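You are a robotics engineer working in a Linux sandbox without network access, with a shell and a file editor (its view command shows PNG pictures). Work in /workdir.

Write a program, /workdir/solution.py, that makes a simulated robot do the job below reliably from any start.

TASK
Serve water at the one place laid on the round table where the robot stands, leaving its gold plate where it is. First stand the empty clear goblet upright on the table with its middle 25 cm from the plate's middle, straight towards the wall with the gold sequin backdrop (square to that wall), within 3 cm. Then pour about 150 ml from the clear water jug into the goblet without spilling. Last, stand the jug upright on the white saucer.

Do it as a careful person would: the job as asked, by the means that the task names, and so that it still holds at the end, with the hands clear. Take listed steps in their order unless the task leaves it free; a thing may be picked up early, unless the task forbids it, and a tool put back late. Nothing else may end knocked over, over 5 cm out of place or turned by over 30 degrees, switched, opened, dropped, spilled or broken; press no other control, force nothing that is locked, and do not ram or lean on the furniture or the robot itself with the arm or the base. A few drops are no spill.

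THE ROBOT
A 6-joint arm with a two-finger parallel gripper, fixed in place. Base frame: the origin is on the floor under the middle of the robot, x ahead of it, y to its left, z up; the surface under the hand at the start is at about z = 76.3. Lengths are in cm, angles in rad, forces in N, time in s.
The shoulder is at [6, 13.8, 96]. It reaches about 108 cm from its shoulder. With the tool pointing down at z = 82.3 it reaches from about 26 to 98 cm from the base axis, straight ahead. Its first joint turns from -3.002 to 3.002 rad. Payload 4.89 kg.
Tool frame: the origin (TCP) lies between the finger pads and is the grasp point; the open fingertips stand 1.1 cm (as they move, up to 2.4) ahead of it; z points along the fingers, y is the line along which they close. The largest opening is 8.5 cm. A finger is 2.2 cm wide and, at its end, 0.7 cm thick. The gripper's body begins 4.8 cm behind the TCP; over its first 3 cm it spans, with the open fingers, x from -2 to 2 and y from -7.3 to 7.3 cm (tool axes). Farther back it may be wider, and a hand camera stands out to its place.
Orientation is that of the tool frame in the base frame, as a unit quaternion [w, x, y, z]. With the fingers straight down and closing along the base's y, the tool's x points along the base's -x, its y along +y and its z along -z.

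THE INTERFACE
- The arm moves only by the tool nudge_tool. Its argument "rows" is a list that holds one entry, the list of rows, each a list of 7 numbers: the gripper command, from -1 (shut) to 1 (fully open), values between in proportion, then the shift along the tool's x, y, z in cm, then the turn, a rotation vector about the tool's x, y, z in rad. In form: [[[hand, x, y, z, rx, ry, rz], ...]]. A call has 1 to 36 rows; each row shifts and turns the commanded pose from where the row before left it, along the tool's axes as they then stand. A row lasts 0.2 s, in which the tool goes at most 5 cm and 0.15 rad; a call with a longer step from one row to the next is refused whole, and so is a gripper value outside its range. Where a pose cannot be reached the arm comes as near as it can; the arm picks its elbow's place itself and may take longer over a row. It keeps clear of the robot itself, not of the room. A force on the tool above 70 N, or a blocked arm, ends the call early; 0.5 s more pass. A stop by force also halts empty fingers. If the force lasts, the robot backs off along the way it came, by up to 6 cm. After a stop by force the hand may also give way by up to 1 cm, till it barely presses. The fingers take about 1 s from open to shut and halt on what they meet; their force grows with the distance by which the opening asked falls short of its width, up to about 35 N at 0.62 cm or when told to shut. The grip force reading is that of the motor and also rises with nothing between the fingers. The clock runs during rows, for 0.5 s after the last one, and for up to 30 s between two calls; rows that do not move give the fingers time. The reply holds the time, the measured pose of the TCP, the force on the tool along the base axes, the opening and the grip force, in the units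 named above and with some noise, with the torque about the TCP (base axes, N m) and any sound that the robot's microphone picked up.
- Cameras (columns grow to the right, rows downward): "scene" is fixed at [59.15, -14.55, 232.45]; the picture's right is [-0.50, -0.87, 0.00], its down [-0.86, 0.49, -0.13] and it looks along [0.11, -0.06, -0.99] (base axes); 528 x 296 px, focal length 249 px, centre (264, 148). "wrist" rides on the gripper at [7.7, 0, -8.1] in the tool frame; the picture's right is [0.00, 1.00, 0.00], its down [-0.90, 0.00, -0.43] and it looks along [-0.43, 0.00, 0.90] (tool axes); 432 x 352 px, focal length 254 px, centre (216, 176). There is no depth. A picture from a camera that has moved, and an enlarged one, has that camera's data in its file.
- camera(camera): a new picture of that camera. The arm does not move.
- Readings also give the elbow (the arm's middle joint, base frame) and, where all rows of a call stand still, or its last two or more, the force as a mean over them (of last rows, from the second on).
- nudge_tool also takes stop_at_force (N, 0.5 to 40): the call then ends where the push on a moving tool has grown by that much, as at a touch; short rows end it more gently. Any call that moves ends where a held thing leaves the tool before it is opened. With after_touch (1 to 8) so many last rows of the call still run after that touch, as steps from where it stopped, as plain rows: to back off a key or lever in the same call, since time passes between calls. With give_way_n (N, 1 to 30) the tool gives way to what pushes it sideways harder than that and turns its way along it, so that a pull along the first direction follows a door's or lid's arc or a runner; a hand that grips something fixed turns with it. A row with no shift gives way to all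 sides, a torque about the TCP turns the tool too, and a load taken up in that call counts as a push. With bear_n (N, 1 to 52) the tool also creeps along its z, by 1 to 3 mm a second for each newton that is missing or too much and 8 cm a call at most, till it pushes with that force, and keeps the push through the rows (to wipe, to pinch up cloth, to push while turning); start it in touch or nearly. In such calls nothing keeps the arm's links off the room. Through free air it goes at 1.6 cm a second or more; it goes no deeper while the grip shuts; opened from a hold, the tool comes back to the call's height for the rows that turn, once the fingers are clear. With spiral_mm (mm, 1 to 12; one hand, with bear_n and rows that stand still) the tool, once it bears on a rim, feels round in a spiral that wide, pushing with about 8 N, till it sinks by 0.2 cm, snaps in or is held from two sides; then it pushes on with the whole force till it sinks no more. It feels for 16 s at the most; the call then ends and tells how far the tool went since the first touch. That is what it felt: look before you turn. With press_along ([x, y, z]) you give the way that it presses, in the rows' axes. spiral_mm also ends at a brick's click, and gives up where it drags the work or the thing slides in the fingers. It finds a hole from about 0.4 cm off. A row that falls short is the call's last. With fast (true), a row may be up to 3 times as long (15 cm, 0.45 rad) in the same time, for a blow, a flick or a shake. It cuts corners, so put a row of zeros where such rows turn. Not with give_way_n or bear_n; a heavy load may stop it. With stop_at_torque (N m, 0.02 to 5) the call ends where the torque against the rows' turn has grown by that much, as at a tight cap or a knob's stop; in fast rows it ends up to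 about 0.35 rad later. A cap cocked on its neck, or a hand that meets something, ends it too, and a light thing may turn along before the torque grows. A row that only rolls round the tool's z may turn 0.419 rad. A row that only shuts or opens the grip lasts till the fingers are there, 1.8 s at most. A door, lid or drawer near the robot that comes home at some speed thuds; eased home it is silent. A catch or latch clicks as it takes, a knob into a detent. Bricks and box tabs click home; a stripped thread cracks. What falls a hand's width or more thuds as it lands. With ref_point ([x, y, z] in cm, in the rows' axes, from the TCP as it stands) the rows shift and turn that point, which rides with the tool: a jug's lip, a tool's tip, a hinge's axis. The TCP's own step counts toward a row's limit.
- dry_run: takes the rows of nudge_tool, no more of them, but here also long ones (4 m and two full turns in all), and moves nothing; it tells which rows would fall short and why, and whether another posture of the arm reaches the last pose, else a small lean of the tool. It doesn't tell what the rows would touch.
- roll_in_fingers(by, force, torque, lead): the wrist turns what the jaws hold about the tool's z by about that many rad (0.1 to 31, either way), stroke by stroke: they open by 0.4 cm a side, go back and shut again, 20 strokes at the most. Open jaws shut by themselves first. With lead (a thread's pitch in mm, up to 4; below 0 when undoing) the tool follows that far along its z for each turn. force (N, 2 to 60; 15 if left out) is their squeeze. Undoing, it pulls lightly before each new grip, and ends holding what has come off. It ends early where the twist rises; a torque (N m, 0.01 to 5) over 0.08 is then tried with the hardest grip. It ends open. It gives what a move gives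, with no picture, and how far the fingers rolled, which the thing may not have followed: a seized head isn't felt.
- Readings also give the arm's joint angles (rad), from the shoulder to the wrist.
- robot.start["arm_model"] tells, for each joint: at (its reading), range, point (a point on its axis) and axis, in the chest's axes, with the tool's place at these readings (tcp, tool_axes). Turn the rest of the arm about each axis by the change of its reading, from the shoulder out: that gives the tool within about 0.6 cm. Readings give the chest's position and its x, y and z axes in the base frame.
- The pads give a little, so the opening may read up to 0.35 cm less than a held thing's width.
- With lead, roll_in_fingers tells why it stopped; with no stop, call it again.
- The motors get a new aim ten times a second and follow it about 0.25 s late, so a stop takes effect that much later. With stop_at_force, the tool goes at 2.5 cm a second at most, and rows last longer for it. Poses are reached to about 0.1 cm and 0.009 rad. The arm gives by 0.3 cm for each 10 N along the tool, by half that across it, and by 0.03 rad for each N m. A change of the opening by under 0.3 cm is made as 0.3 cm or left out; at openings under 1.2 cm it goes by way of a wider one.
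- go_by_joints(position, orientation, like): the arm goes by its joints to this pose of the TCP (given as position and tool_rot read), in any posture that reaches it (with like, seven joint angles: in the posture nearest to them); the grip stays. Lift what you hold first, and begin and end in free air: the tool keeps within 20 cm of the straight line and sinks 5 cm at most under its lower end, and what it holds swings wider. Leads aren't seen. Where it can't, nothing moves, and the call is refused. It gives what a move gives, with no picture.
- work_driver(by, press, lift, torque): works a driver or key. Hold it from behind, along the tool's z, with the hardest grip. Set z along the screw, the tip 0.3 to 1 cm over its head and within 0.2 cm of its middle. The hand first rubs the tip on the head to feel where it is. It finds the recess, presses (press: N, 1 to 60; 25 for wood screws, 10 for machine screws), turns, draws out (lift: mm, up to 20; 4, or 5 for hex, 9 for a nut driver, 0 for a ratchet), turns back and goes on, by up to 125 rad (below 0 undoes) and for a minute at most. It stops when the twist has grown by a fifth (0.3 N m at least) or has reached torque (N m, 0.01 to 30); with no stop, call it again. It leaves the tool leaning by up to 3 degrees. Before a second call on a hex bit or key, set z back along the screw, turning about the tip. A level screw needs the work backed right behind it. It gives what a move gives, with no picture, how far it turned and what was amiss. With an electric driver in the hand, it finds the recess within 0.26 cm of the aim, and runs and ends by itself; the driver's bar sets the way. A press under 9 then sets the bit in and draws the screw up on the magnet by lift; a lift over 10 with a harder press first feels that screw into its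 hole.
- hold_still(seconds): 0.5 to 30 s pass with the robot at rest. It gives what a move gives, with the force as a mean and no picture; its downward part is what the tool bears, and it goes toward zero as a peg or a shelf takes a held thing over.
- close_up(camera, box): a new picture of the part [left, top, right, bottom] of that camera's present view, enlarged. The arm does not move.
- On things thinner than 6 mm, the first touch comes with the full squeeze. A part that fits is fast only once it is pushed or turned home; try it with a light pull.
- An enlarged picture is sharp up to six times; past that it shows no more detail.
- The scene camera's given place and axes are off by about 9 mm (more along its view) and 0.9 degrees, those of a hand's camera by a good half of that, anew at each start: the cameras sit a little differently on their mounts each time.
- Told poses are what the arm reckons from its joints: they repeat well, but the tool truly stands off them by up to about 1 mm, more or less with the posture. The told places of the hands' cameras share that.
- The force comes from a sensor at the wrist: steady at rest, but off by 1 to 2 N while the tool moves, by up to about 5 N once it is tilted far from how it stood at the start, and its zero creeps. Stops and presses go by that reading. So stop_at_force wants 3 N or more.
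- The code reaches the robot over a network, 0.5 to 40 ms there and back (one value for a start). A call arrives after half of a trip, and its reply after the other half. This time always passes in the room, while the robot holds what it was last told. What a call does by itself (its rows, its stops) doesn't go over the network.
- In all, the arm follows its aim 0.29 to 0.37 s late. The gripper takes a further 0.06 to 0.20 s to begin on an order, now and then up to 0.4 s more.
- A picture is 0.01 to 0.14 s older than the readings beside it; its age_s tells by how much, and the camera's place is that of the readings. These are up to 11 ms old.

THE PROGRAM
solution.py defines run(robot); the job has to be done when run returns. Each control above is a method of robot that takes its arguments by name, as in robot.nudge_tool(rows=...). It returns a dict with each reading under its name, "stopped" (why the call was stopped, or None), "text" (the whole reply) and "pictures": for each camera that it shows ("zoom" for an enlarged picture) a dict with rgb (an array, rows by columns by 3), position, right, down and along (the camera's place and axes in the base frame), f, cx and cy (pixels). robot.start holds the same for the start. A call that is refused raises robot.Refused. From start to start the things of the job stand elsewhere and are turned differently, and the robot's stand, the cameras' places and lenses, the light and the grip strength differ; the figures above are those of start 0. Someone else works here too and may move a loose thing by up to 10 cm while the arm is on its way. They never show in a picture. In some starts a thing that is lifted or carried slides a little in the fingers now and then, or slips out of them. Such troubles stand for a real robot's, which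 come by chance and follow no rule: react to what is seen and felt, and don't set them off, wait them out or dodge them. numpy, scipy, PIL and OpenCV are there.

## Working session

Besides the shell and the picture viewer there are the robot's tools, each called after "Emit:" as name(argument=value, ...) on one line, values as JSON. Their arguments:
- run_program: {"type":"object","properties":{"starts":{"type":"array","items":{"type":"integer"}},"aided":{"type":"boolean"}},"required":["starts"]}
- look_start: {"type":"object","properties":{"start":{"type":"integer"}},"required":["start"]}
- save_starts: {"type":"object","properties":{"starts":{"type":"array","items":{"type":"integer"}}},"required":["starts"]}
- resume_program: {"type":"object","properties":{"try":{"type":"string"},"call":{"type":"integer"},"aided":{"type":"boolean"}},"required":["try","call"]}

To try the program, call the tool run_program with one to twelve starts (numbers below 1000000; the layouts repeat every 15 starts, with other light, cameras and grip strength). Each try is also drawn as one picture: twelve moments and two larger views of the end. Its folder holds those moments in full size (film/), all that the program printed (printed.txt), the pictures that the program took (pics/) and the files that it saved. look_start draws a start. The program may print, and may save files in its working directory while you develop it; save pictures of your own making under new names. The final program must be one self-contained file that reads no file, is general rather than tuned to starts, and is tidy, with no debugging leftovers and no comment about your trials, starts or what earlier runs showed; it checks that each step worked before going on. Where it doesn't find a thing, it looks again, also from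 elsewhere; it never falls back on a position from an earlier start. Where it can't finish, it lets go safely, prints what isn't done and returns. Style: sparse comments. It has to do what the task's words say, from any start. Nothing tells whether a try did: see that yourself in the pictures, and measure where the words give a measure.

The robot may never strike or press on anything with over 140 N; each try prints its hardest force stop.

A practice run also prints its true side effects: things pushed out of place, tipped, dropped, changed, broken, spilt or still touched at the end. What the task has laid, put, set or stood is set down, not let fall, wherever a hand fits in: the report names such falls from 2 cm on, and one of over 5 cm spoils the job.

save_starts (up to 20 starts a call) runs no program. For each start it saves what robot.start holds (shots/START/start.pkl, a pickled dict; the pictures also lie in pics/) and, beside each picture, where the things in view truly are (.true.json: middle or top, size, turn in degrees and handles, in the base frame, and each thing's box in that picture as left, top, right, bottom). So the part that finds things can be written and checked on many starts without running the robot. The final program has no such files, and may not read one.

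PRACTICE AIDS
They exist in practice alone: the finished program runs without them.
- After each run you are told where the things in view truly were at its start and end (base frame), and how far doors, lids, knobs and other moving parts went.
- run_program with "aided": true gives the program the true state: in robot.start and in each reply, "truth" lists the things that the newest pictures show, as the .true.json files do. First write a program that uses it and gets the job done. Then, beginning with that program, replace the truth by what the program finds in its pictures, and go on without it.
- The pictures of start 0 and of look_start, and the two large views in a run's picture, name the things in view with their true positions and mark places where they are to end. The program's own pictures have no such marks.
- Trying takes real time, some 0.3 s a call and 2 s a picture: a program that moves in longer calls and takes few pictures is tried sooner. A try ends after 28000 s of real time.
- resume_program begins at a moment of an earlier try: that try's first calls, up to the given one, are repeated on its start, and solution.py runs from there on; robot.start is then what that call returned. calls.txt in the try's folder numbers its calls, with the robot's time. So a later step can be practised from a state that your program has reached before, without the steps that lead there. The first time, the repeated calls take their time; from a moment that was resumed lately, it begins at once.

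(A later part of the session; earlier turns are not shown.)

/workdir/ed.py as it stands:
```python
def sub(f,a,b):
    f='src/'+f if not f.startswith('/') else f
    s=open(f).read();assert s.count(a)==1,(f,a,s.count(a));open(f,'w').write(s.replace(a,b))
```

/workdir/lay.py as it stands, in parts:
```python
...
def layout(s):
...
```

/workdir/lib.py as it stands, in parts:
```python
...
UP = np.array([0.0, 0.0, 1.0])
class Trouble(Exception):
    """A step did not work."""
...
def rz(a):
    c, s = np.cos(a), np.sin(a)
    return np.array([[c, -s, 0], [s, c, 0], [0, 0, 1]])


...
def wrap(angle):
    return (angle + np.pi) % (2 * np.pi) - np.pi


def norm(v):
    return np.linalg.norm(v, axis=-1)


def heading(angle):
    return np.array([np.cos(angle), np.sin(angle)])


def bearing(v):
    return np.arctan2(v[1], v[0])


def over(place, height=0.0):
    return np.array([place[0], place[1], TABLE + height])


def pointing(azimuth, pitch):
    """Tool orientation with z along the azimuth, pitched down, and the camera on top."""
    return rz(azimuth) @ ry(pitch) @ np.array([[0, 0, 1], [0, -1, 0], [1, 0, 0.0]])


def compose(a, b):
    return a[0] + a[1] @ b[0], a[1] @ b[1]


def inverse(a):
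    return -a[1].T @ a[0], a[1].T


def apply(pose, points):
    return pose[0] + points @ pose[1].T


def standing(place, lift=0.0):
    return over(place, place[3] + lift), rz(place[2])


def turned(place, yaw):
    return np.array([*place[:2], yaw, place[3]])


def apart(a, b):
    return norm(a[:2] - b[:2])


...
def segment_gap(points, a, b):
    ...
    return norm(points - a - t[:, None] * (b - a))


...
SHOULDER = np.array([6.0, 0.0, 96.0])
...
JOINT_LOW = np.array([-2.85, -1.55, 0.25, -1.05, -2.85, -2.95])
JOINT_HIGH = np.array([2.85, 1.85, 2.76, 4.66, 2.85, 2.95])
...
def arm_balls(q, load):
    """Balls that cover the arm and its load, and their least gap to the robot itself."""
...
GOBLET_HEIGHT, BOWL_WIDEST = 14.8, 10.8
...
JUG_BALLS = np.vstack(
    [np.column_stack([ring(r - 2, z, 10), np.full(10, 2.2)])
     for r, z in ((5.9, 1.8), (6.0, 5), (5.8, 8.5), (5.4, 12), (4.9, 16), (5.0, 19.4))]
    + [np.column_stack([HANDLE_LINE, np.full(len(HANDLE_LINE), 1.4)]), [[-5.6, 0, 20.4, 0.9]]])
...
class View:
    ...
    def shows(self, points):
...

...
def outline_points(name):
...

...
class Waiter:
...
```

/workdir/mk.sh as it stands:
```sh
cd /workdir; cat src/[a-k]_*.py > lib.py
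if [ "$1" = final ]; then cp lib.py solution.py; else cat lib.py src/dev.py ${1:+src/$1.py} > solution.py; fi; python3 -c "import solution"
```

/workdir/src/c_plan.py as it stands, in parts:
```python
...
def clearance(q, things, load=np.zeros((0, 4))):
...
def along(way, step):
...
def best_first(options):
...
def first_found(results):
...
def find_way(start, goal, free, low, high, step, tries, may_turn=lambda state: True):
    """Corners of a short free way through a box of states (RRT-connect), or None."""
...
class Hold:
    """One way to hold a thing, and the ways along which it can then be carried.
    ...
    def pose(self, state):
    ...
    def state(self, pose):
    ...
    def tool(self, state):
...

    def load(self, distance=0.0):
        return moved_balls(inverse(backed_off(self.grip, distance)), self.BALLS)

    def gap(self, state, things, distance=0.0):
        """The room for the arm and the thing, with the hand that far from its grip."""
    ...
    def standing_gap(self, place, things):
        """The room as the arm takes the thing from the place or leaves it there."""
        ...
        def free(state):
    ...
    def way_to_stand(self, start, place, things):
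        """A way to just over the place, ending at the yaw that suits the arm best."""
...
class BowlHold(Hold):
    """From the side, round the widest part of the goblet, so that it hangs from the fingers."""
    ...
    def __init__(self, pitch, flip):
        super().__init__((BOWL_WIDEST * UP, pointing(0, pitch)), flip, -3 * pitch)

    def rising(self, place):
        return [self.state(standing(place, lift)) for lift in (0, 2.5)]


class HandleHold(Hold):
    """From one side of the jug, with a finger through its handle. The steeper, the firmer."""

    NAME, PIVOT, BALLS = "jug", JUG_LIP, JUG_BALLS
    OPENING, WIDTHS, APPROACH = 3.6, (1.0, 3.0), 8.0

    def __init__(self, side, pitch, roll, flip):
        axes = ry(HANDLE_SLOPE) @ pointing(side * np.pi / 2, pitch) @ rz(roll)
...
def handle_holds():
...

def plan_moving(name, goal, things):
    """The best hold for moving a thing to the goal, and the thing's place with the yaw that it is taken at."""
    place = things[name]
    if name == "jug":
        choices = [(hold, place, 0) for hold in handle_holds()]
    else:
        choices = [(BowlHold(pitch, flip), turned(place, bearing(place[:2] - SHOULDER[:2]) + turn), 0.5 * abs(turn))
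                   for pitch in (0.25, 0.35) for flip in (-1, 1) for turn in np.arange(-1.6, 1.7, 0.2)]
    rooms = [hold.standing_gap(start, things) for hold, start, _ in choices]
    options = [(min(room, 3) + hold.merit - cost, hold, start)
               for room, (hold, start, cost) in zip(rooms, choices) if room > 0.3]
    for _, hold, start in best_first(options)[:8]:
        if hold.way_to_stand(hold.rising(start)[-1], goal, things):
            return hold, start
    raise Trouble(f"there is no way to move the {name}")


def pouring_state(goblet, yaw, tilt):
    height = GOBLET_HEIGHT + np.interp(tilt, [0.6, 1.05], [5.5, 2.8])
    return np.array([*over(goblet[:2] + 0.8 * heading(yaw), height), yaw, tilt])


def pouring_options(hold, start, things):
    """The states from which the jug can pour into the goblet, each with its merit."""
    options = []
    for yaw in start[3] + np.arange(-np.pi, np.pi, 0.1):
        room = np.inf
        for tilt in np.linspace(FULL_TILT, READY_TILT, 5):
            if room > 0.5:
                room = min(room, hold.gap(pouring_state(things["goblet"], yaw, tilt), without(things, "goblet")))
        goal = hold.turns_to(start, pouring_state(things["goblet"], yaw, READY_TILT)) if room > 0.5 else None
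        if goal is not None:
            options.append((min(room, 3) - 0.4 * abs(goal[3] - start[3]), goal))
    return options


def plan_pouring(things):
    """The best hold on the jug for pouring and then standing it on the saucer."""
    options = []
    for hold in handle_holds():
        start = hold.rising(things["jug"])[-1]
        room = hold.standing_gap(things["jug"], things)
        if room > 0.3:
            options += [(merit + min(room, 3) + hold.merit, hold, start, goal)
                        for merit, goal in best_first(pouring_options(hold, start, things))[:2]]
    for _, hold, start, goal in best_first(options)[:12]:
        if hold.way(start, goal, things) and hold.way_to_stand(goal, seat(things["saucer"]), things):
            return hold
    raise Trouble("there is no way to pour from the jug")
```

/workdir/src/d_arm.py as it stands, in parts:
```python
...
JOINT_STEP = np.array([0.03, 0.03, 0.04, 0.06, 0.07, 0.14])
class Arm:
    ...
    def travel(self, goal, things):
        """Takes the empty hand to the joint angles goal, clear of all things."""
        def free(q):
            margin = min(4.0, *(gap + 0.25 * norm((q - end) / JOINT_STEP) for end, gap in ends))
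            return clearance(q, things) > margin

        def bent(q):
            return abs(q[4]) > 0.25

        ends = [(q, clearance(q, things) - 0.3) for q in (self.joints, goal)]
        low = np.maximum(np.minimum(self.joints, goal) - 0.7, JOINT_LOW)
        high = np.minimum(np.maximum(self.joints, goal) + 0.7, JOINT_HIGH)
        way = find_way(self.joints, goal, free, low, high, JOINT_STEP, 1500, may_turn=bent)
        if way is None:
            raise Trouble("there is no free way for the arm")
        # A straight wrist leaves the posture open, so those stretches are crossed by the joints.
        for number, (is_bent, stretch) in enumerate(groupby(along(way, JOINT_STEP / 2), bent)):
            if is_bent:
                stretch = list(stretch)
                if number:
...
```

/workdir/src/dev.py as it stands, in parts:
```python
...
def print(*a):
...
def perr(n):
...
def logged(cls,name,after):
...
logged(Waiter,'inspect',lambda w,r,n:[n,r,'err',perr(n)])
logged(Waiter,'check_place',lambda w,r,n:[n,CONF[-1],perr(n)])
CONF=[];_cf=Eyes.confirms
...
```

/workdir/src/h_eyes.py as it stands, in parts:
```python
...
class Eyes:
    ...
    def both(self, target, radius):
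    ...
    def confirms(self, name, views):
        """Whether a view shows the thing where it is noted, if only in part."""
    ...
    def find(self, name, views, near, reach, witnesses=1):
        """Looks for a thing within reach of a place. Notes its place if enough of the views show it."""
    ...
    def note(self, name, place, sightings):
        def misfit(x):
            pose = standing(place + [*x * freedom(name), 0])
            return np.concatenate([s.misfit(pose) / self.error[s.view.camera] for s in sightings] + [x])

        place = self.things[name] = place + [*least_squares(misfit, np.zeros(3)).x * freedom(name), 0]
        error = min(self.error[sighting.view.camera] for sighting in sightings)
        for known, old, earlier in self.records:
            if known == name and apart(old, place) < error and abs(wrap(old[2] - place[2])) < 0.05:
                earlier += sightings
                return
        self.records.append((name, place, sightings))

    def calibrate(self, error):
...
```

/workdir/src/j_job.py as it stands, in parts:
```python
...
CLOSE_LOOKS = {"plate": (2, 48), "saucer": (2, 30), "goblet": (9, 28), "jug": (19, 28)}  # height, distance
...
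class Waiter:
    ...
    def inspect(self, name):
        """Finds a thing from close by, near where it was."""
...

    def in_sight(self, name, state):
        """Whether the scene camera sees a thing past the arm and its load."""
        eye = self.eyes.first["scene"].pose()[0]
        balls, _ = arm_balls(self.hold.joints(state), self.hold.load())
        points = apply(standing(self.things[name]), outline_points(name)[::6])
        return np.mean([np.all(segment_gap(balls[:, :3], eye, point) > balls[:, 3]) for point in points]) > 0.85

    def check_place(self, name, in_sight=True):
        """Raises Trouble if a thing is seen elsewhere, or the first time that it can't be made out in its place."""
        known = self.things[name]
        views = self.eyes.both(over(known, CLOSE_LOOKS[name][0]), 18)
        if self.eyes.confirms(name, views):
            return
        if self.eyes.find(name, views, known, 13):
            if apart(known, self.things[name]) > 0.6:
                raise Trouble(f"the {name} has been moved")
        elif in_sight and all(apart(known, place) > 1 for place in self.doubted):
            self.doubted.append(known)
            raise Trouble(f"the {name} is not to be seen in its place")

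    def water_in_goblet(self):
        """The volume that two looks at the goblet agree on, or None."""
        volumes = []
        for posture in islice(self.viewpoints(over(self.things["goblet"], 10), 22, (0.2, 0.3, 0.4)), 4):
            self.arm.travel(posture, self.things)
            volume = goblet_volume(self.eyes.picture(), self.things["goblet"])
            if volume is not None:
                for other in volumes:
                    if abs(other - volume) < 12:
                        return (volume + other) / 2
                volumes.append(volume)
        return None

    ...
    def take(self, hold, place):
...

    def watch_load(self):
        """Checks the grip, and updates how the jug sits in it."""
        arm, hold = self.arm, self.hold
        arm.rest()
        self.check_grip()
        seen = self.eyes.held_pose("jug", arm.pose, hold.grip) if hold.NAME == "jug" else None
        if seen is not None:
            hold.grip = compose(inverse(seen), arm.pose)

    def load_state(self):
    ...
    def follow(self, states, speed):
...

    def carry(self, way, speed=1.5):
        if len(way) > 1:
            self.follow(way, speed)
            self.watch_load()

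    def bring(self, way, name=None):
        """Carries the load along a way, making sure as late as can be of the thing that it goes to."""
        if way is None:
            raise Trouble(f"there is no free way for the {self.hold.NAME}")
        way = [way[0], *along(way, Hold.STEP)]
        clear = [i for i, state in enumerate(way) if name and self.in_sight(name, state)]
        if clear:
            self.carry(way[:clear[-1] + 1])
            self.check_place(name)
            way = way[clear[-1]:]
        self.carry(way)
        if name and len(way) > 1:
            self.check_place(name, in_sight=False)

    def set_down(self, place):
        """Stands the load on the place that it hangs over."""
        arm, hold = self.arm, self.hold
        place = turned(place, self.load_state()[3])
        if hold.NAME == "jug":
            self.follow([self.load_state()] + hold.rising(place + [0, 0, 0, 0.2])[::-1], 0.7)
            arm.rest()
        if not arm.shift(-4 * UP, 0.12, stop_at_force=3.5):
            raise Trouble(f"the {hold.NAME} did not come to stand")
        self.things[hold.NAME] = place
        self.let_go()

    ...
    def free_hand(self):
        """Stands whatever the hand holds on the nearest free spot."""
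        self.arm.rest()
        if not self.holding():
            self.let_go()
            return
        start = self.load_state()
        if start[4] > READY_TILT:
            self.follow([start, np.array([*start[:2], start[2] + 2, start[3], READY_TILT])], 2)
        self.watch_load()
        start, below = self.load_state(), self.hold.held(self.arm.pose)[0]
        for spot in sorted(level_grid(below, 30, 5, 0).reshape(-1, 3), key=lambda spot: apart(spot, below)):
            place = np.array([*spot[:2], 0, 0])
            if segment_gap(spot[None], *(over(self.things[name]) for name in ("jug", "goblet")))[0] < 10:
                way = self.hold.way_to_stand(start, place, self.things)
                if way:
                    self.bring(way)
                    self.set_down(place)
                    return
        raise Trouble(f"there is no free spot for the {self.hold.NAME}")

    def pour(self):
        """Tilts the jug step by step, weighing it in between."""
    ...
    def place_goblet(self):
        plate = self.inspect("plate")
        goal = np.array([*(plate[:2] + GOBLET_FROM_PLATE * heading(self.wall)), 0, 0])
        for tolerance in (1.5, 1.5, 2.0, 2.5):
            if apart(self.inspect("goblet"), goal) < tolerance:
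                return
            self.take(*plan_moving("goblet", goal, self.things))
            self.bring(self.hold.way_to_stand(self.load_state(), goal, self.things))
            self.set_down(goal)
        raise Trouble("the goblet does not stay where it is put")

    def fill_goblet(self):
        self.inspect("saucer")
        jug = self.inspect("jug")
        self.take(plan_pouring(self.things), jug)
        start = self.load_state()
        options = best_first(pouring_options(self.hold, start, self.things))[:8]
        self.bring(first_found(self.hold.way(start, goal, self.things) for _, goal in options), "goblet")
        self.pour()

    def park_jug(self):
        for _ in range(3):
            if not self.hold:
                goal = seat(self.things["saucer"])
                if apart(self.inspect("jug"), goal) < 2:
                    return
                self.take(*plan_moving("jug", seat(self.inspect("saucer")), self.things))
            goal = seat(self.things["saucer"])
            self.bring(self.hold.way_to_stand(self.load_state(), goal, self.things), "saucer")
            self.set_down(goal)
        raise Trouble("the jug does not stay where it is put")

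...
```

View /workdir/pics/m.png

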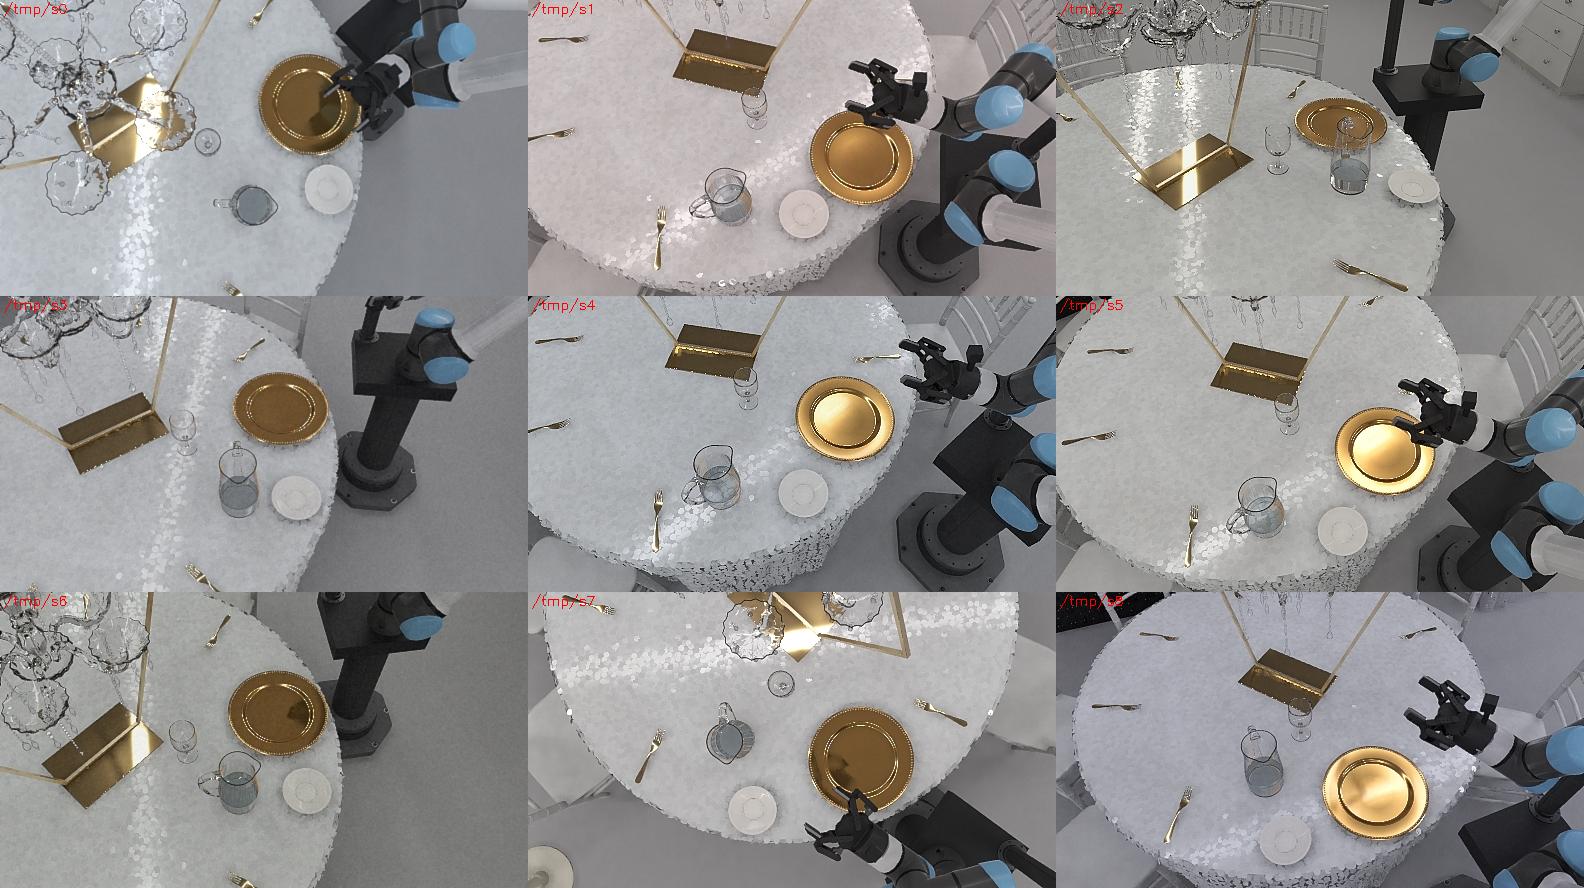

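```bash
cd /workdir && cp -r src src_bak028 && python3 - <<'E'
from ed import sub
# records
sub('h_eyes.py','''        for known, old, earlier in self.records:
            if known == name and apart(old, place) < error and abs(wrap(old[2] - place[2])) < 0.05:
                earlier += sightings
                return
        self.records.append((name, place, sightings))
''','''        latest = first_found(record for record in reversed(self.records) if record[0] == name)
        if latest and apart(latest[1], place) < error and abs(wrap(latest[1][2] - place[2])) < 0.05:
            latest[2].extend(sightings)
        else:
            self.put(name, place, sightings)

    def put(self, name, place, sightings=()):
        self.things[name] = place
        self.records.append((name, place, list(sightings)))
''')
sub('j_job.py','        self.things[hold.NAME] = place\n','        self.eyes.put(hold.NAME, place)\n')
# travel
sub('d_arm.py','''        def free(q):
            margin = min(4.0, *(gap + 0.25 * norm((q - end) / JOINT_STEP) for end, gap in ends))
            return clearance(q, things) > margin

        def bent(q):
            return abs(q[4]) > 0.25

        ends = [(q, clearance(q, things) - 0.3) for q in (self.joints, goal)]
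        low = np.maximum(np.minimum(self.joints, goal) - 0.7, JOINT_LOW)
        high = np.minimum(np.maximum(self.joints, goal) + 0.7, JOINT_HIGH)
        way = find_way(self.joints, goal, free, low, high, JOINT_STEP, 1500, may_turn=bent)
        if way is None:
            raise Trouble("there is no free way for the arm")
''','''        def free(q):
            margin = min(room, *(gap + 0.25 * norm((q - end) / JOINT_STEP) for end, gap in ends))
            return clearance(q, things) > margin

        def bent(q):
            return abs(q[4]) > 0.25

        ends = [(q, clearance(q, things) - 0.3) for q in (self.joints, goal)]
        for room, detour in ((4, 0.7), (3, 1.2), (2, 1.2)):
            low = np.maximum(np.minimum(self.joints, goal) - detour, JOINT_LOW)
            high = np.minimum(np.maximum(self.joints, goal) + detour, JOINT_HIGH)
            way = find_way(self.joints, goal, free, low, high, JOINT_STEP, 1500, may_turn=bent)
            if way:
                break
        else:
            raise Trouble("there is no free way for the arm")
''')
# rim hold
sub('c_plan.py','''    def load(self, distance=0.0):''','''    def rising(self, place):
        return [self.state(standing(place, lift)) for lift in (0, 2.5)]

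    def slide(self):
        """How far the thing has slid towards the fingertips."""
        return compose(inverse(self.grip), self.planned)[0][2]

    def load(self, distance=0.0):''')
sub('c_plan.py','''        super().__init__((BOWL_WIDEST * UP, pointing(0, pitch)), flip, -3 * pitch)

    def rising(self, place):
        return [self.state(standing(place, lift)) for lift in (0, 2.5)]
''','''        super().__init__((BOWL_WIDEST * UP, pointing(0, pitch)), flip, -3 * pitch)


class RimHold(Hold):
    """From above, by the jug's wall. It serves to turn the jug, not to pour."""

    NAME, PIVOT, BALLS = "jug", np.zeros(3), JUG_BALLS
    OPENING, WIDTHS, APPROACH = 3.0, (-0.5, 1.0), 6.0

    def __init__(self, around, pitch, roll, flip):
        axes = pointing(around + np.pi / 2, pitch) @ rz(roll)
        super().__init__((np.array([*4.7 * heading(around), 19.3]), axes), flip, -3 * abs(pitch - np.pi / 2))
''')
sub('c_plan.py','''def plan_moving(name, goal, things):
    """The best hold for moving a thing to the goal, and the thing's place with the yaw that it is taken at."""
    place = things[name]
    if name == "jug":
        choices = [(hold, place, 0) for hold in handle_holds()]
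    else:
        choices = [(BowlHold(pitch, flip), turned(place, bearing(place[:2] - SHOULDER[:2]) + turn), 0.5 * abs(turn))
                   for pitch in (0.25, 0.35) for flip in (-1, 1) for turn in np.arange(-1.6, 1.7, 0.2)]
    rooms = [hold.standing_gap(start, things) for hold, start, _ in choices]
    options = [(min(room, 3) + hold.merit - cost, hold, start)
               for room, (hold, start, cost) in zip(rooms, choices) if room > 0.3]
    for _, hold, start in best_first(options)[:8]:
        if hold.way_to_stand(hold.rising(start)[-1], goal, things):
            return hold, start
    raise Trouble(f"there is no way to move the {name}")
''','''def plan_moving(name, goal, things):
    """The best hold for moving a thing to the goal, and the thing's place with the yaw that it is taken at."""
    place = things[name]
    if name == "jug":
        choices = [(hold, place, 0) for hold in handle_holds()]
    else:
        choices = [(BowlHold(pitch, flip), turned(place, bearing(place[:2] - SHOULDER[:2]) + turn), 0.5 * abs(turn))
                   for pitch in (0.25, 0.35) for flip in (-1, 1) for turn in np.arange(-1.6, 1.7, 0.2)]
    rooms = [hold.standing_gap(start, things) for hold, start, _ in choices]
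    options = [(min(room, 3) + hold.merit - cost, hold, start)
               for room, (hold, start, cost) in zip(rooms, choices) if room > 0.3]
    for _, hold, start in best_first(options)[:8]:
        if hold.way_to_stand(hold.rising(start)[-1], goal, things):
            return hold, start
    raise Trouble(f"there is no way to move the {name}")
''')
sub('c_plan.py','''    """The best hold on the jug for pouring and then standing it on the saucer."""''','''    """The best hold on the jug for pouring and then standing it on the saucer, or None."""''')
sub('c_plan.py','''            return hold
    raise Trouble("there is no way to pour from the jug")
''','''            return hold
    return None


def plan_turning(things):
    """A hold on the jug's rim, and a way to a place close by where its handle can be taken."""
    jug = things["jug"]
    holds = [RimHold(*way) for way in product((-2.2, -1.6, -1.0, 1.0, 1.6, 2.2), np.pi / 2 + np.arange(-0.6, 0.7, 0.3),
                                              (0, np.pi), (1, -1))]
    options = [(min(hold.standing_gap(jug, things), 3), hold) for hold in holds]
    holds = [hold for _, hold in best_first((room + hold.merit, hold) for room, hold in options if room > 0.3)]
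    inwards, away = bearing(things["goblet"] - jug), bearing(jug[:2] - SHOULDER[:2])
    turns = sorted((wrap(away + aside - jug[2]) for aside in (-1.9, -1.4, 1.4, 1.9)), key=abs)
    for shift, turn in product((0, 4, 8, 12), turns):
        place = jug + [*shift * heading(inwards), turn, 0]
        handle_hold = plan_pouring({**things, "jug": place})
        if handle_hold and handle_hold.standing_gap(place, things) > 2:
            for hold in holds:
                way = hold.standing_gap(place, things) > 1 and hold.way(hold.rising(jug)[-1], hold.rising(place)[-1], things)
                if way:
                    return hold, way, place
    raise Trouble("the jug's handle can't be reached")
''')
sub('j_job.py','''    def fill_goblet(self):
        self.inspect("saucer")
        jug = self.inspect("jug")
        self.take(plan_pouring(self.things), jug)
        start = self.load_state()
        options = best_first(pouring_options(self.hold, start, self.things))[:8]
        self.bring(first_found(self.hold.way(start, goal, self.things) for _, goal in options), "goblet")
        self.pour()
''','''    def turn_jug(self):
        hold, way, place = plan_turning(self.things)
        self.take(hold, self.things["jug"])
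        self.carry(way)
        self.set_down(place)

    def fill_goblet(self):
        def way_from(start):
            options = best_first(pouring_options(hold, start, self.things))[:8]
            return first_found(hold.way(start, goal, self.things) for _, goal in options)

        self.inspect("saucer")
        for _ in range(3):
            jug = self.inspect("jug")
            hold = plan_pouring(self.things)
            if hold:
                break
            self.turn_jug()
        else:
            raise Trouble("there is no way to pour from the jug")
        self.take(hold, jug)
        self.bring(way_from, "goblet")
        self.check_slide()
        self.pour()
''')
sub('j_job.py','''    def carry(self, way, speed=1.5):
        if len(way) > 1:
            self.follow(way, speed)
            self.watch_load()

    def bring(self, way, name=None):
        """Carries the load along a way, making sure as late as can be of the thing that it goes to."""
        if way is None:
            raise Trouble(f"there is no free way for the {self.hold.NAME}")
        way = [way[0], *along(way, Hold.STEP)]
        clear = [i for i, state in enumerate(way) if name and self.in_sight(name, state)]
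        if clear:
            self.carry(way[:clear[-1] + 1])
            self.check_place(name)
            way = way[clear[-1]:]
        self.carry(way)
        if name and len(way) > 1:
            self.check_place(name, in_sight=False)
''','''    def carry(self, way, speed=1.5):
        if way is None:
            raise Trouble(f"there is no free way for the {self.hold.NAME}")
        if len(way) > 1:
            self.follow(way, speed)
            self.watch_load()

    def bring(self, way_from, name):
        """Carries the load to a thing, making sure of the thing's place as late as can be."""
        self.check_slide()
        start = self.load_state()
        way = [start, *along(way_from(start) or [], Hold.STEP)]
        clear = [i for i, state in enumerate(way) if self.in_sight(name, state, "scene")]
        self.carry(way[:max(clear, default=0) + 1])
        if not self.seen_in_place(name):
            self.glance_at(name)
            self.check_place(name)
        self.carry(way_from(self.load_state()))
        self.seen_in_place(name)

    def glance_at(self, name):
        """Turns the hand with its load until the wrist camera shows a thing."""
        start, shifts = self.load_state(), range(-24, 25, 8)
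        changes = np.array(list(product(shifts, shifts, (0, 8), np.arange(-2.4, 2.5, 0.3), [0])))
        states = start + changes[np.argsort(norm(changes / Hold.STEP))]
        good = (s for s in states if self.in_sight(name, s, "wrist") and self.hold.gap(s, self.things) > 3)
        self.carry(first_found(self.hold.way(start, state, self.things) for state in islice(good, 5)) or [])
''')
sub('j_job.py','''    def in_sight(self, name, state):
        """Whether the scene camera sees a thing past the arm and its load."""
        eye = self.eyes.first["scene"].pose()[0]
        balls, _ = arm_balls(self.hold.joints(state), self.hold.load())
        points = apply(standing(self.things[name]), outline_points(name)[::6])
        return np.mean([np.all(segment_gap(balls[:, :3], eye, point) > balls[:, 3]) for point in points]) > 0.85

    def check_place(self, name, in_sight=True):
        """Raises Trouble if a thing is seen elsewhere, or the first time that it can't be made out in its place."""
        known = self.things[name]
        views = self.eyes.both(over(known, CLOSE_LOOKS[name][0]), 18)
        if self.eyes.confirms(name, views):
            return
        if self.eyes.find(name, views, known, 13):
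            if apart(known, self.things[name]) > 0.6:
                raise Trouble(f"the {name} has been moved")
        elif in_sight and all(apart(known, place) > 1 for place in self.doubted):
            self.doubted.append(known)
            raise Trouble(f"the {name} is not to be seen in its place")
''','''    def in_sight(self, name, state, camera):
        """Whether a camera would see a thing past the arm, with the load in that state."""
        joints, view = self.hold.joints(state), self.eyes.first[camera]
        eye = compose(self.hold.tool(state), self.camera) if camera == "wrist" else view.told
        points = apply(standing(self.things[name]), outline_points(name)[::6])
        if joints is None or not view.shows(apply(compose(view.told, inverse(eye)), points)).all():
            return False
        balls, _ = arm_balls(joints, self.hold.load())
        balls = balls[norm(balls[:, :3] - eye[0]) > 6]
        return np.mean([np.all(segment_gap(balls[:, :3], eye[0], point) > balls[:, 3]) for point in points]) > 0.85

    def seen_in_place(self, name):
        """Whether a thing shows where it is noted. Raises Trouble if it shows elsewhere."""
        known = self.things[name]
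        views = self.eyes.both(over(known, CLOSE_LOOKS[name][0]), 18)
        seen = self.eyes.confirms(name, views) or self.eyes.find(name, views, known, 13)
        if apart(known, self.things[name]) > 0.6:
            raise Trouble(f"the {name} has been moved")
        return seen

    def check_place(self, name):
        """Raises Trouble, for a closer look, the first time that a thing can't be made out in its place."""
        if not self.seen_in_place(name) and all(apart(self.things[name], place) > 1 for place in self.doubted):
            self.doubted.append(self.things[name])
            raise Trouble(f"the {name} is not to be seen in its place")
''')
sub('j_job.py','''    def watch_load(self):''','''    def check_slide(self):
        if self.hold.slide() > 1.4:
            raise Trouble(f"the {self.hold.NAME} has slid in the fingers")

    def watch_load(self):''')
sub('j_job.py','''                    self.bring(way)
''','''                    self.carry(way)
''')
sub('j_job.py','''            self.bring(self.hold.way_to_stand(self.load_state(), goal, self.things))
''','''            self.carry(self.hold.way_to_stand(self.load_state(), goal, self.things))
''')
sub('j_job.py','''            self.bring(self.hold.way_to_stand(self.load_state(), goal, self.things), "saucer")
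''','''            self.bring(lambda start: self.hold.way_to_stand(start, goal, self.things), "saucer")
''')
sub('j_job.py','abs(other - volume) < 12','abs(other - volume) < 15')
sub('dev.py',"logged(Waiter,'check_place',lambda w,r,n:[n,CONF[-1],perr(n)])","logged(Waiter,'seen_in_place',lambda w,r,n:[n,CONF[-1],r,perr(n)])\nlogged(Waiter,'glance_at',lambda w,r,n:[n])\nlogged(Waiter,'turn_jug',lambda w,r:[perr('jug')])")
E
sh mk.sh; cat > t4.py <<'E'
from data import *
import sys
rng=np.random.default_rng(int(sys.argv[1]))
R=float(sys.argv[2]);n=int(sys.argv[3])
for s in map(int,sys.argv[4:]):
    res=[]
    for k in range(n):
        th,wall=layout(s);goal=th['plate']+[*25*heading(wall),0,0];th['goblet']=goal
        while 1:
            d=R*np.sqrt(rng.uniform(.2,1))*heading(rng.uniform(0,6.3));j=th['jug']+[*d,rng.normal()*.02*R,0]
            if apart(j,th['plate'])>23 and apart(j,th['saucer'])>13.5 and apart(j,goal)>12 and apart(j,th['stand'])>24:break
        th['jug']=j;th['stand']=th['stand']+[*rng.normal(size=2)*.7,0,0]
        h=plan_pouring(th)
        if h:res.append('.');continue
        t=time.time()
        try:h,w,p=plan_turning(th);res.append(f'T({apart(p,j):.0f},{p[2]-j[2]:.1f},{h.merit/3:.1f},{time.time()-t:.0f}s)')
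        except Trouble:res.append('FAIL'+str(d.round(0))+f'{apart(j,SHOULDER):.0f},{apart(j,th["saucer"]):.1f},{apart(j,th["plate"]):.1f}')
    print(s,*res,flush=True)
E
(python3 t4.py 0 10 10 0 1 2 3 4 5 6 7 8 > a.txt &  python3 t4.py 0 10 10 9 10 11 12 13 14 > b.txt; wait); cat a.txt b.txt
```

```text
0 . T(0,-1.4,-0.0,2s) . T(0,-0.6,-0.0,1s) . T(0,-0.4,-0.0,1s) . . . T(0,-0.9,-0.0,2s)
1 . . . . . . . . . T(0,0.9,-0.0,1s)
2 . . . . . FAIL[4. 4.]70,13.7,35.5 . . . .
3 . . . . . . . . . .
4 T(0,0.7,-0.3,1s) T(0,0.7,-0.3,1s) T(0,0.5,-0.3,1s) T(0,0.7,-0.3,1s) . T(0,0.9,-0.3,1s) T(0,0.9,-0.3,1s) . T(0,0.6,-0.3,1s) .
5 . . . T(0,-1.2,-0.3,2s) . . . . . .
6 T(12,0.6,-0.0,6s) . T(0,0.8,-0.0,1s) . . . . . . .
7 . . . . . . . . . .
8 T(0,-1.1,-0.3,2s) . . FAIL[-7.  4.]67,13.6,34.3 . T(0,-0.5,-0.0,2s) T(0,-0.3,-0.0,1s) T(0,-0.8,-0.0,2s) . T(0,-1.2,-0.3,2s)
9 T(0,-0.7,-0.3,1s) T(0,-1.0,-0.6,1s) T(0,-0.5,-0.0,1s) . T(0,2.0,-0.3,1s) T(0,2.3,-0.3,1s) T(0,2.0,-0.0,2s) . . T(0,-0.7,-0.3,1s)
10 . . . . . FAIL[-8. -1.]76,25.7,24.5 T(0,-0.7,-0.0,1s) T(0,-0.9,-0.0,1s) T(0,-0.6,-0.0,1s) T(0,-0.9,-0.0,1s)
11 . . . . . . . . . .
12 . . . . . . . . . T(0,-0.8,-0.0,1s)
13 T(0,-0.9,-0.0,1s) T(0,-1.1,-0.0,2s) T(0,-1.1,-0.0,1s) T(0,-0.5,-0.0,2s) T(0,-0.4,-0.0,1s) . . T(0,-0.9,-0.0,1s) T(0,-0.4,-0.0,1s) T(0,-0.8,-0.0,2s)
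14 . T(0,-1.1,-0.3,2s) T(0,-1.0,-0.3,2s) T(0,-0.5,-0.0,1s) . . T(0,-1.2,-0.3,2s) T(0,1.8,-0.0,3s) . T(0,2.1,-0.0,3s)
```

```bash
cd /workdir && cat > src/x9.py <<'E'
_pp=plan_pouring;_n=[0]
def plan_pouring(th):
    _n[0]+=1
    return None if _n[0]<3 else _pp(th)
_sip=Waiter.seen_in_place;_f=set()
def sip(self,name):
    r=_sip(self,name)
    if self.hold and name not in _f:
        _f.add(name);return False
    return r
Waiter.seen_in_place=sip
E
sh mk.sh x9
```

```text
(no output)
```

Emit:
run_program(starts=[0,4,9,16], aided=true)

```text
start 0: the program ran to its end; ended at 571 s after 435 calls; force stops 0; side effects: none; picture: runs/029_start0/film.png
truly, at the start (base frame, cm): goblet middle [74.3, -20.5, 83.7], turned -135.0 degrees; front round table top [91.9, -42.4, 76.3], turned -135.0 degrees; water jug middle [78.1, -0.3, 86.8], turned -45.0 degrees; saucer top [54.9, 13.9, 76.9], turned 41.0 degrees; saucer middle [54.9, 13.9, 77.3], turned 41.0 degrees
truly, at the end (base frame, cm): goblet middle [58.8, -26.7, 83.7], turned -135.0 degrees; front round table top [91.9, -42.4, 76.3], turned -135.0 degrees; water jug middle [55.0, 11.5, 88.1], turned -80.0 degrees; saucer middle [54.7, 14.0, 77.3], turned 43.0 degrees
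truly, parts that move: flat-topped stand chandelier turns from -35 (shut) to 35 (open) degrees: 0 at the start, 0 to 0 on the way, 0 at the end
Trouble: the jug is not to be seen in its place
Trouble: there is too little water in the goblet
About 148 ml served.

start 4: the program ran to its end; ended at 340 s after 240 calls; force stops 0; side effects: none; picture: runs/029_start4/film.png
truly, at the start (base frame, cm): goblet middle [48.0, -77.0, 83.7], turned 180.0 degrees; front round table top [45.0, -105.0, 76.3], turned 180.0 degrees; water jug middle [76.1, -56.3, 86.8], turned 3.0 degrees; saucer top [55.8, -39.9, 76.9], turned 71.0 degrees
truly, at the end (base frame, cm): goblet middle [27.7, -76.0, 83.7], turned 179.0 degrees; front round table top [45.0, -105.0, 76.3], turned 180.0 degrees; water jug middle [57.0, -37.7, 88.1], turned 60.0 degrees
truly, parts that move: flat-topped stand chandelier turns from -35 (shut) to 35 (open) degrees: 0 at the start, 0 to 0 on the way, 0 at the end
Trouble: the jug is not to be seen in its place
About 140 ml served.

start 9: the program ran to its end; ended at 333 s after 241 calls; force stops 0; side effects: none; picture: runs/029_start9/film.png
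truly, at the start (base frame, cm): goblet middle [48.0, -77.0, 83.7], turned 180.0 degrees; front round table top [45.0, -105.0, 76.3], turned 180.0 degrees; water jug middle [65.0, -65.4, 86.8], turned -90.0 degrees; saucer top [66.6, -42.4, 76.9], turned -127.0 degrees
truly, at the end (base frame, cm): goblet middle [37.5, -71.2, 83.7], turned 178.0 degrees; front round table top [45.0, -105.0, 76.3], turned 180.0 degrees; water jug middle [64.6, -40.3, 88.2], turned 143.0 degrees
truly, parts that move: flat-topped stand chandelier turns from -35 (shut) to 35 (open) degrees: 0 at the start, 0 to 0 on the way, 0 at the end
About 125 ml served.

start 16: the program ran to its end; ended at 365 s after 241 calls; force stops 0; side effects: none; picture: runs/029_start16/film.png
truly, at the start (base frame, cm): goblet middle [77.8, -17.0, 83.7], turned -135.0 degrees; front round table top [95.5, -38.9, 76.3], turned -135.0 degrees; water jug middle [81.2, 15.3, 86.8], turned 38.0 degrees; saucer top [58.0, 12.7, 76.9], turned -135.0 degrees; fork middle [33.0, -39.7, 77.1], turned 12.0 degrees; charger plate middle [42.4, -9.0, 77.2], turned -135.0 degrees
truly, at the end (base frame, cm): goblet middle [60.2, -26.6, 83.7], turned -136.0 degrees; front round table top [95.5, -38.9, 76.3], turned -135.0 degrees; water jug middle [57.5, 10.3, 88.1], turned -98.0 degrees; fork middle [33.0, -39.7, 77.1], turned 12.0 degrees; charger plate middle [42.4, -9.0, 77.2], turned -135.0 degrees
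truly, parts that move: flat-topped stand chandelier turns from -35 (shut) to 35 (open) degrees: 0 at the start, 0 to 0 on the way, 0 at the end
About 158 ml served.
```

```bash
cd /workdir && for s in 0 4 9 16; do echo == $s; grep -v "follow\|swing\|let_go" runs/029_start$s/log.txt | sed -E 's/ +/ /g; s/stopped in row.*got//' | awk '/inspect saucer/{f=1} f' | grep -v "watch_load.*w 1\.[45]\|True True"| cut -c1-190; done
```

```text
== 0
[48 t=74] inspect saucer [54.97 13.77 0. 0. ] err [ 0.07 -0.13 0. ]
[52 t=78] inspect jug [76.45 1.27 -0.79 0. ] err [-0.1 0.01 0.02]
[61 t=94] seen_in_place jug False False [-0.1 0.01 0.02]
Trouble: the jug is not to be seen in its place
[66 t=101] inspect plate [40.76 -9.43 0. 0. ] err [40.76 -9.43 0. 0. ]
[70 t=105] inspect goblet [ 58.81 -26.88 0. 0. ] err [ 0.01 -0.18 0. ]
[74 t=112] inspect saucer [54.96 13.74 0. 0. ] err [ 0.06 -0.16 0. ]
[78 t=118] inspect jug [76.46 1.24 -0.79 0. ] err [-0.09 -0.01 -0.09]
!!SLID jug [-0.32 0.1 0.16] call 88 w 1.48 tilt 43
[91 t=142] take jug (1, 0) 0.6 1 1.48
[102 t=158] glance_at goblet
[241 t=302] pour served 157 max tilt 73.6
[251 t=316] glance_at saucer
 stop@ 263  [0.3, -3.8, -7.8] 1.48
[269 t=342] inspect jug [54.99 13.93 -0.78 1.2 ] err [ 0.07 0.4 -0.72]
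 volume 86
 volume 86
[277 t=356] water_in_goblet 86.0
Trouble: there is too little water in the goblet
[283 t=365] inspect plate [40.78 -9.45 0. 0. ] err [40.78 -9.45 0. 0. ]
[287 t=370] inspect goblet [ 58.81 -26.88 0. 0. ] err [ 0.01 -0.18 0. ]
[291 t=375] inspect saucer [54.95 13.74 0. 0. ] err [ 0.15 -0.06 0. ]
[295 t=380] inspect jug [54.99 13.93 -0.78 1.2 ] err [ 0.07 0.4 -0.74]
!!SLID jug [ 0.48 -0.1 -0.21] call 305 w 1.51 tilt 42
[308 t=406] take jug (1, 3) 0.7999999999999999 1 1.51
[401 t=509] pour served 152 max tilt 73.8
!!SLID jug [ 0.34 -0.15 -0.04] call 414 w 1.43 tilt 2
 stop@ 417  [0.2, -3.0, -10.3] 1.43
[423 t=547] inspect jug [55. 14.11 -1.4 1.2 ] err [ 0.38 0.44 -0.32]
 volume 152
 volume 144
[431 t=561] water_in_goblet 148.0
About 148 ml served.
== 4
[44 t=69] inspect saucer [ 55.79 -39.98 0. 0. ] err [-0.01 -0.08 0. ]
[48 t=74] inspect jug [ 73.77 -56.46 0.05 0. ] err [-0.14 -0.05 -0. ]
[57 t=89] seen_in_place jug False False [-0.14 -0.05 -0. ]
Trouble: the jug is not to be seen in its place
[62 t=94] inspect plate [ 27.44 -50.9 0. 0. ] err [ 27.44 -50.9 0. 0. ]
[66 t=99] inspect goblet [ 27.58 -76.11 0. 0. ] err [-0.12 -0.11 0. ]
[70 t=104] inspect saucer [ 55.74 -40.01 0. 0. ] err [-0.06 -0.11 0. ]
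[74 t=110] inspect jug [ 73.65 -56.51 0.05 0. ] err [-0.26 -0.09 -0.04]
!!SLID jug [ 0.84 0.16 -0.24] call 84 w 1.55 tilt 44
[87 t=135] take jug (-1, 3) 0.7999999999999999 1 1.55
 load not seen
[97 t=149] glance_at goblet
[105 t=158] seen_in_place goblet False False [-0.11 -0.1 0. ]
 load not seen
[200 t=264] pour served 152 max tilt 76.5
 load not seen
[210 t=277] glance_at saucer
!!SLID jug [ 0.27 0.14 -0.02] call 219 w 1.59 tilt 4
 stop@ 222  [-0.2, -1.6, -5.3] 1.55
[228 t=307] inspect jug [ 55.79 -40.19 1.02 1.2 ] err [-0.11 -0.58 -1.33]
 volume 138
 volume 142
[238 t=331] water_in_goblet 140.0
About 140 ml served.
== 9
[44 t=66] inspect saucer [ 66.52 -42.41 0. 0. ] err [-0.08 -0.01 0. ]
[48 t=71] inspect jug [ 64.92 -63.03 -1.57 0. ] err [-0.08 0.17 0.15]
!!SLID jug [-0.17 0.29 0.4 ] call 60 w 0.43 tilt 4
[63 t=94] watch_load jug w 0.43 F [-0.52, 0.44, -13.19] slide [0.01 0.04 0.16] [ 0.2 -3.2] tilt -3.1 roll -2.3 ERR [ 0.02 0.16 -0.07] tilt 4 4 yaw 0
[63 t=94] take jug 1 0.43
[67 t=101] watch_load jug w 0.48 F [-0.13, 0.17, -13.07] slide [ 0.17 -0.01 0.07] [-0.8 -3.7] tilt -0.7 roll -2.1 ERR [-0.17 0.3 -0.12] tilt 2 1 yaw 0
 stop@ 70  [-0.1, 0.3, -11.2] 0.53
[72 t=110] turn_jug [-0.19 0.27 -0.62]
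[76 t=115] inspect jug [ 65.19 -63.27 -2.73 0. ] err [ 0.08 0.04 -0.15]
!!SLID jug [ 0.74 -0.11 -0.29] call 86 w 1.49 tilt 43
[89 t=141] take jug (1, 3) 0.7999999999999999 1 1.49
[96 t=153] glance_at goblet
[205 t=271] pour served 151 max tilt 79.2
[211 t=280] glance_at saucer
!!SLID jug [ 0.32 -0.14 -0.01] call 220 w 1.56 tilt 5
 stop@ 223  [1.4, -0.2, -10.9] 1.73
[229 t=305] inspect jug [ 66.56 -42.89 -3.88 1.2 ] err [ 0.21 -1.27 -5.14]
 volume 120
 volume 130
[237 t=322] water_in_goblet 125.0
About 125 ml served.
== 16
[48 t=75] inspect saucer [58.09 12.75 0. 0. ] err [0.09 0.05 0. ]
[52 t=79] inspect jug [79.38 13.86 0.65 0. ] err [-0.09 -0.08 -0.6 ]
!!SLID jug [ 0.19 -0.23 0.2 ] call 64 w 0.44 tilt 4
[67 t=129] watch_load jug w 0.44 F [-0.18, -0.38, -13.98] slide [ 0. 0.08 -0.3 ] [ 0.6 -1.7] tilt -1.8 roll -2.2 ERR [-0.04 0.12 0.24] tilt 3 4 yaw 0
[67 t=129] take jug 1 0.44
[72 t=140] watch_load jug w 0.44 F [0.28, -0.14, -13.34] slide [-0.09 0.23 0.22] [ 0.3 -1.4] tilt -0.3 roll -0.9 ERR [ 0.07 -0.15 -0.21] tilt 1 1 yaw -1
 stop@ 75  [0.0, 0.3, -12.3] 0.44
[77 t=149] turn_jug [ 0.3 -0.38 -1.74]
[81 t=152] inspect jug [79.16 14.46 -1.2 0. ] err [ 0.08 0.22 -0.56]
!!SLID jug [ 0.52 -0.11 -0.27] call 91 w 1.43 tilt 41
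[94 t=178] take jug (1, 3) 0.7999999999999999 1 1.43
[99 t=192] watch_load jug w 1.39 F [0.12, -0.05, -14.51] slide [ 0.19 -0.19 0.88] [6.8 0.8] tilt 45.1 roll -0.8 ERR [ 0.44 -0.13 -0.53] tilt 45 46 yaw -1
[101 t=192] glance_at goblet
[107 t=195] watch_load jug w 1.39 F [0.86, 0.11, -14.12] slide [ 0.26 -0.2 1.07] [6.9 0.9] tilt 45.8 roll -0.1 ERR [ 0.45 -0.35 -0.71] tilt 46 47 yaw -1
[204 t=300] watch_load jug w 1.39 F [0.11, 0.15, -12.78] slide [ 0.32 -0.21 1.2 ] [7.2 0.9] tilt 46.1 roll -0.5 ERR [ 0.47 -0.36 -0.8 ] tilt 46 47 yaw -2
[204 t=300] pour served 155 max tilt 77.1
[209 t=312] watch_load jug w 1.39 F [0.31, -0.21, -12.9] slide [0.27 0. 0.65] [6.3 1.4] tilt 42.3 roll -2.1 ERR [ 0.16 0.03 -0.53] tilt 42 43 yaw -2
[211 t=312] glance_at saucer
[217 t=317] watch_load jug w 1.39 F [0.0, 0.62, -13.01] slide [0.17 0.1 0.54] [6.4 1.6] tilt 40.4 roll -0.6 ERR [ 0.17 0.18 -0.38] tilt 40 41 yaw -1
[219 t=317] seen_in_place saucer False False [0.06 0.05 0. ]
 stop@ 223  [0.3, 0.2, -12.1] 1.43
[229 t=342] inspect jug [58.23 12.75 -1.71 1.2 ] err [0.42 0.27 0.11]
 volume 164
 volume 152
[237 t=355] water_in_goblet 158.0
About 158 ml served.
```

```bash
cd /workdir && cat p1.py; python3 p1.py 'runs/029*'; ls pics
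```

```text
import numpy as np,glob,sys,cv2
fs=sorted(glob.glob(sys.argv[1]+'/pour.npy'));M=np.full((260*len(fs),1400,3),255,np.uint8)
for k,f in enumerate(fs):
    A=np.load(f);t=A[:,1]-A[-1,1];F=A[:,6]-np.median(A[:,6])
    for i in range(len(A)):
        x=int(1390+t[i]*13)
        cv2.circle(M,(x,int(260*k+200-F[i]*80)),2,(0,0,0) if A[i,0] else (0,0,255),-1)
        cv2.circle(M,(x,int(260*k+250-(np.degrees(A[i,2])-55)*8)),1,(255,0,0),-1)
    cv2.putText(M,f+' max %.1f'%np.degrees(A[:,2].max()),(5,260*k+15),0,.5,(0,0,0))
cv2.imwrite('pics/m.png',M)
m.png
m_scene.png
m_wrist.png
scenes.png
wrists.png
```

```bash
cd /workdir && cat > p3.py <<'E'
import numpy as np,glob,sys,cv2
def pours(pat):
    for f in sorted(glob.glob(pat+'/pour.npy')):
        A=np.load(f)
        for B in np.split(A,np.where(np.diff(A[:,1])>30)[0]+1):yield f,B
if __name__=='__main__':
  P=[p for a in sys.argv[1:] for p in pours(a)];H=230;M=np.full((H*len(P),1400,3),255,np.uint8)
  for k,(f,A) in enumerate(P):
    t=A[:,1]-A[-1,1];F=A[:,6]-np.median(A[:,6])
    for i in range(len(A)):
        x=int(1390+t[i]*10)
        cv2.circle(M,(x,int(H*k+170-F[i]*80)),2,(0,0,0) if A[i,0] else (0,0,255),-1)
        cv2.circle(M,(x,int(H*k+220-(np.degrees(A[i,2])-45)*6)),1,(255,0,0),-1)
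        cv2.circle(M,(x,int(H*k+170-A[i,11]/102*80)),1,(0,160,0),-1)
    cv2.putText(M,f+' max %.1f'%np.degrees(A[:,2].max()),(5,H*k+15),0,.5,(0,0,0))
  cv2.imwrite('pics/m.png',M)
E
python3 p3.py 'runs/029*'
```

```text
(no output)
```

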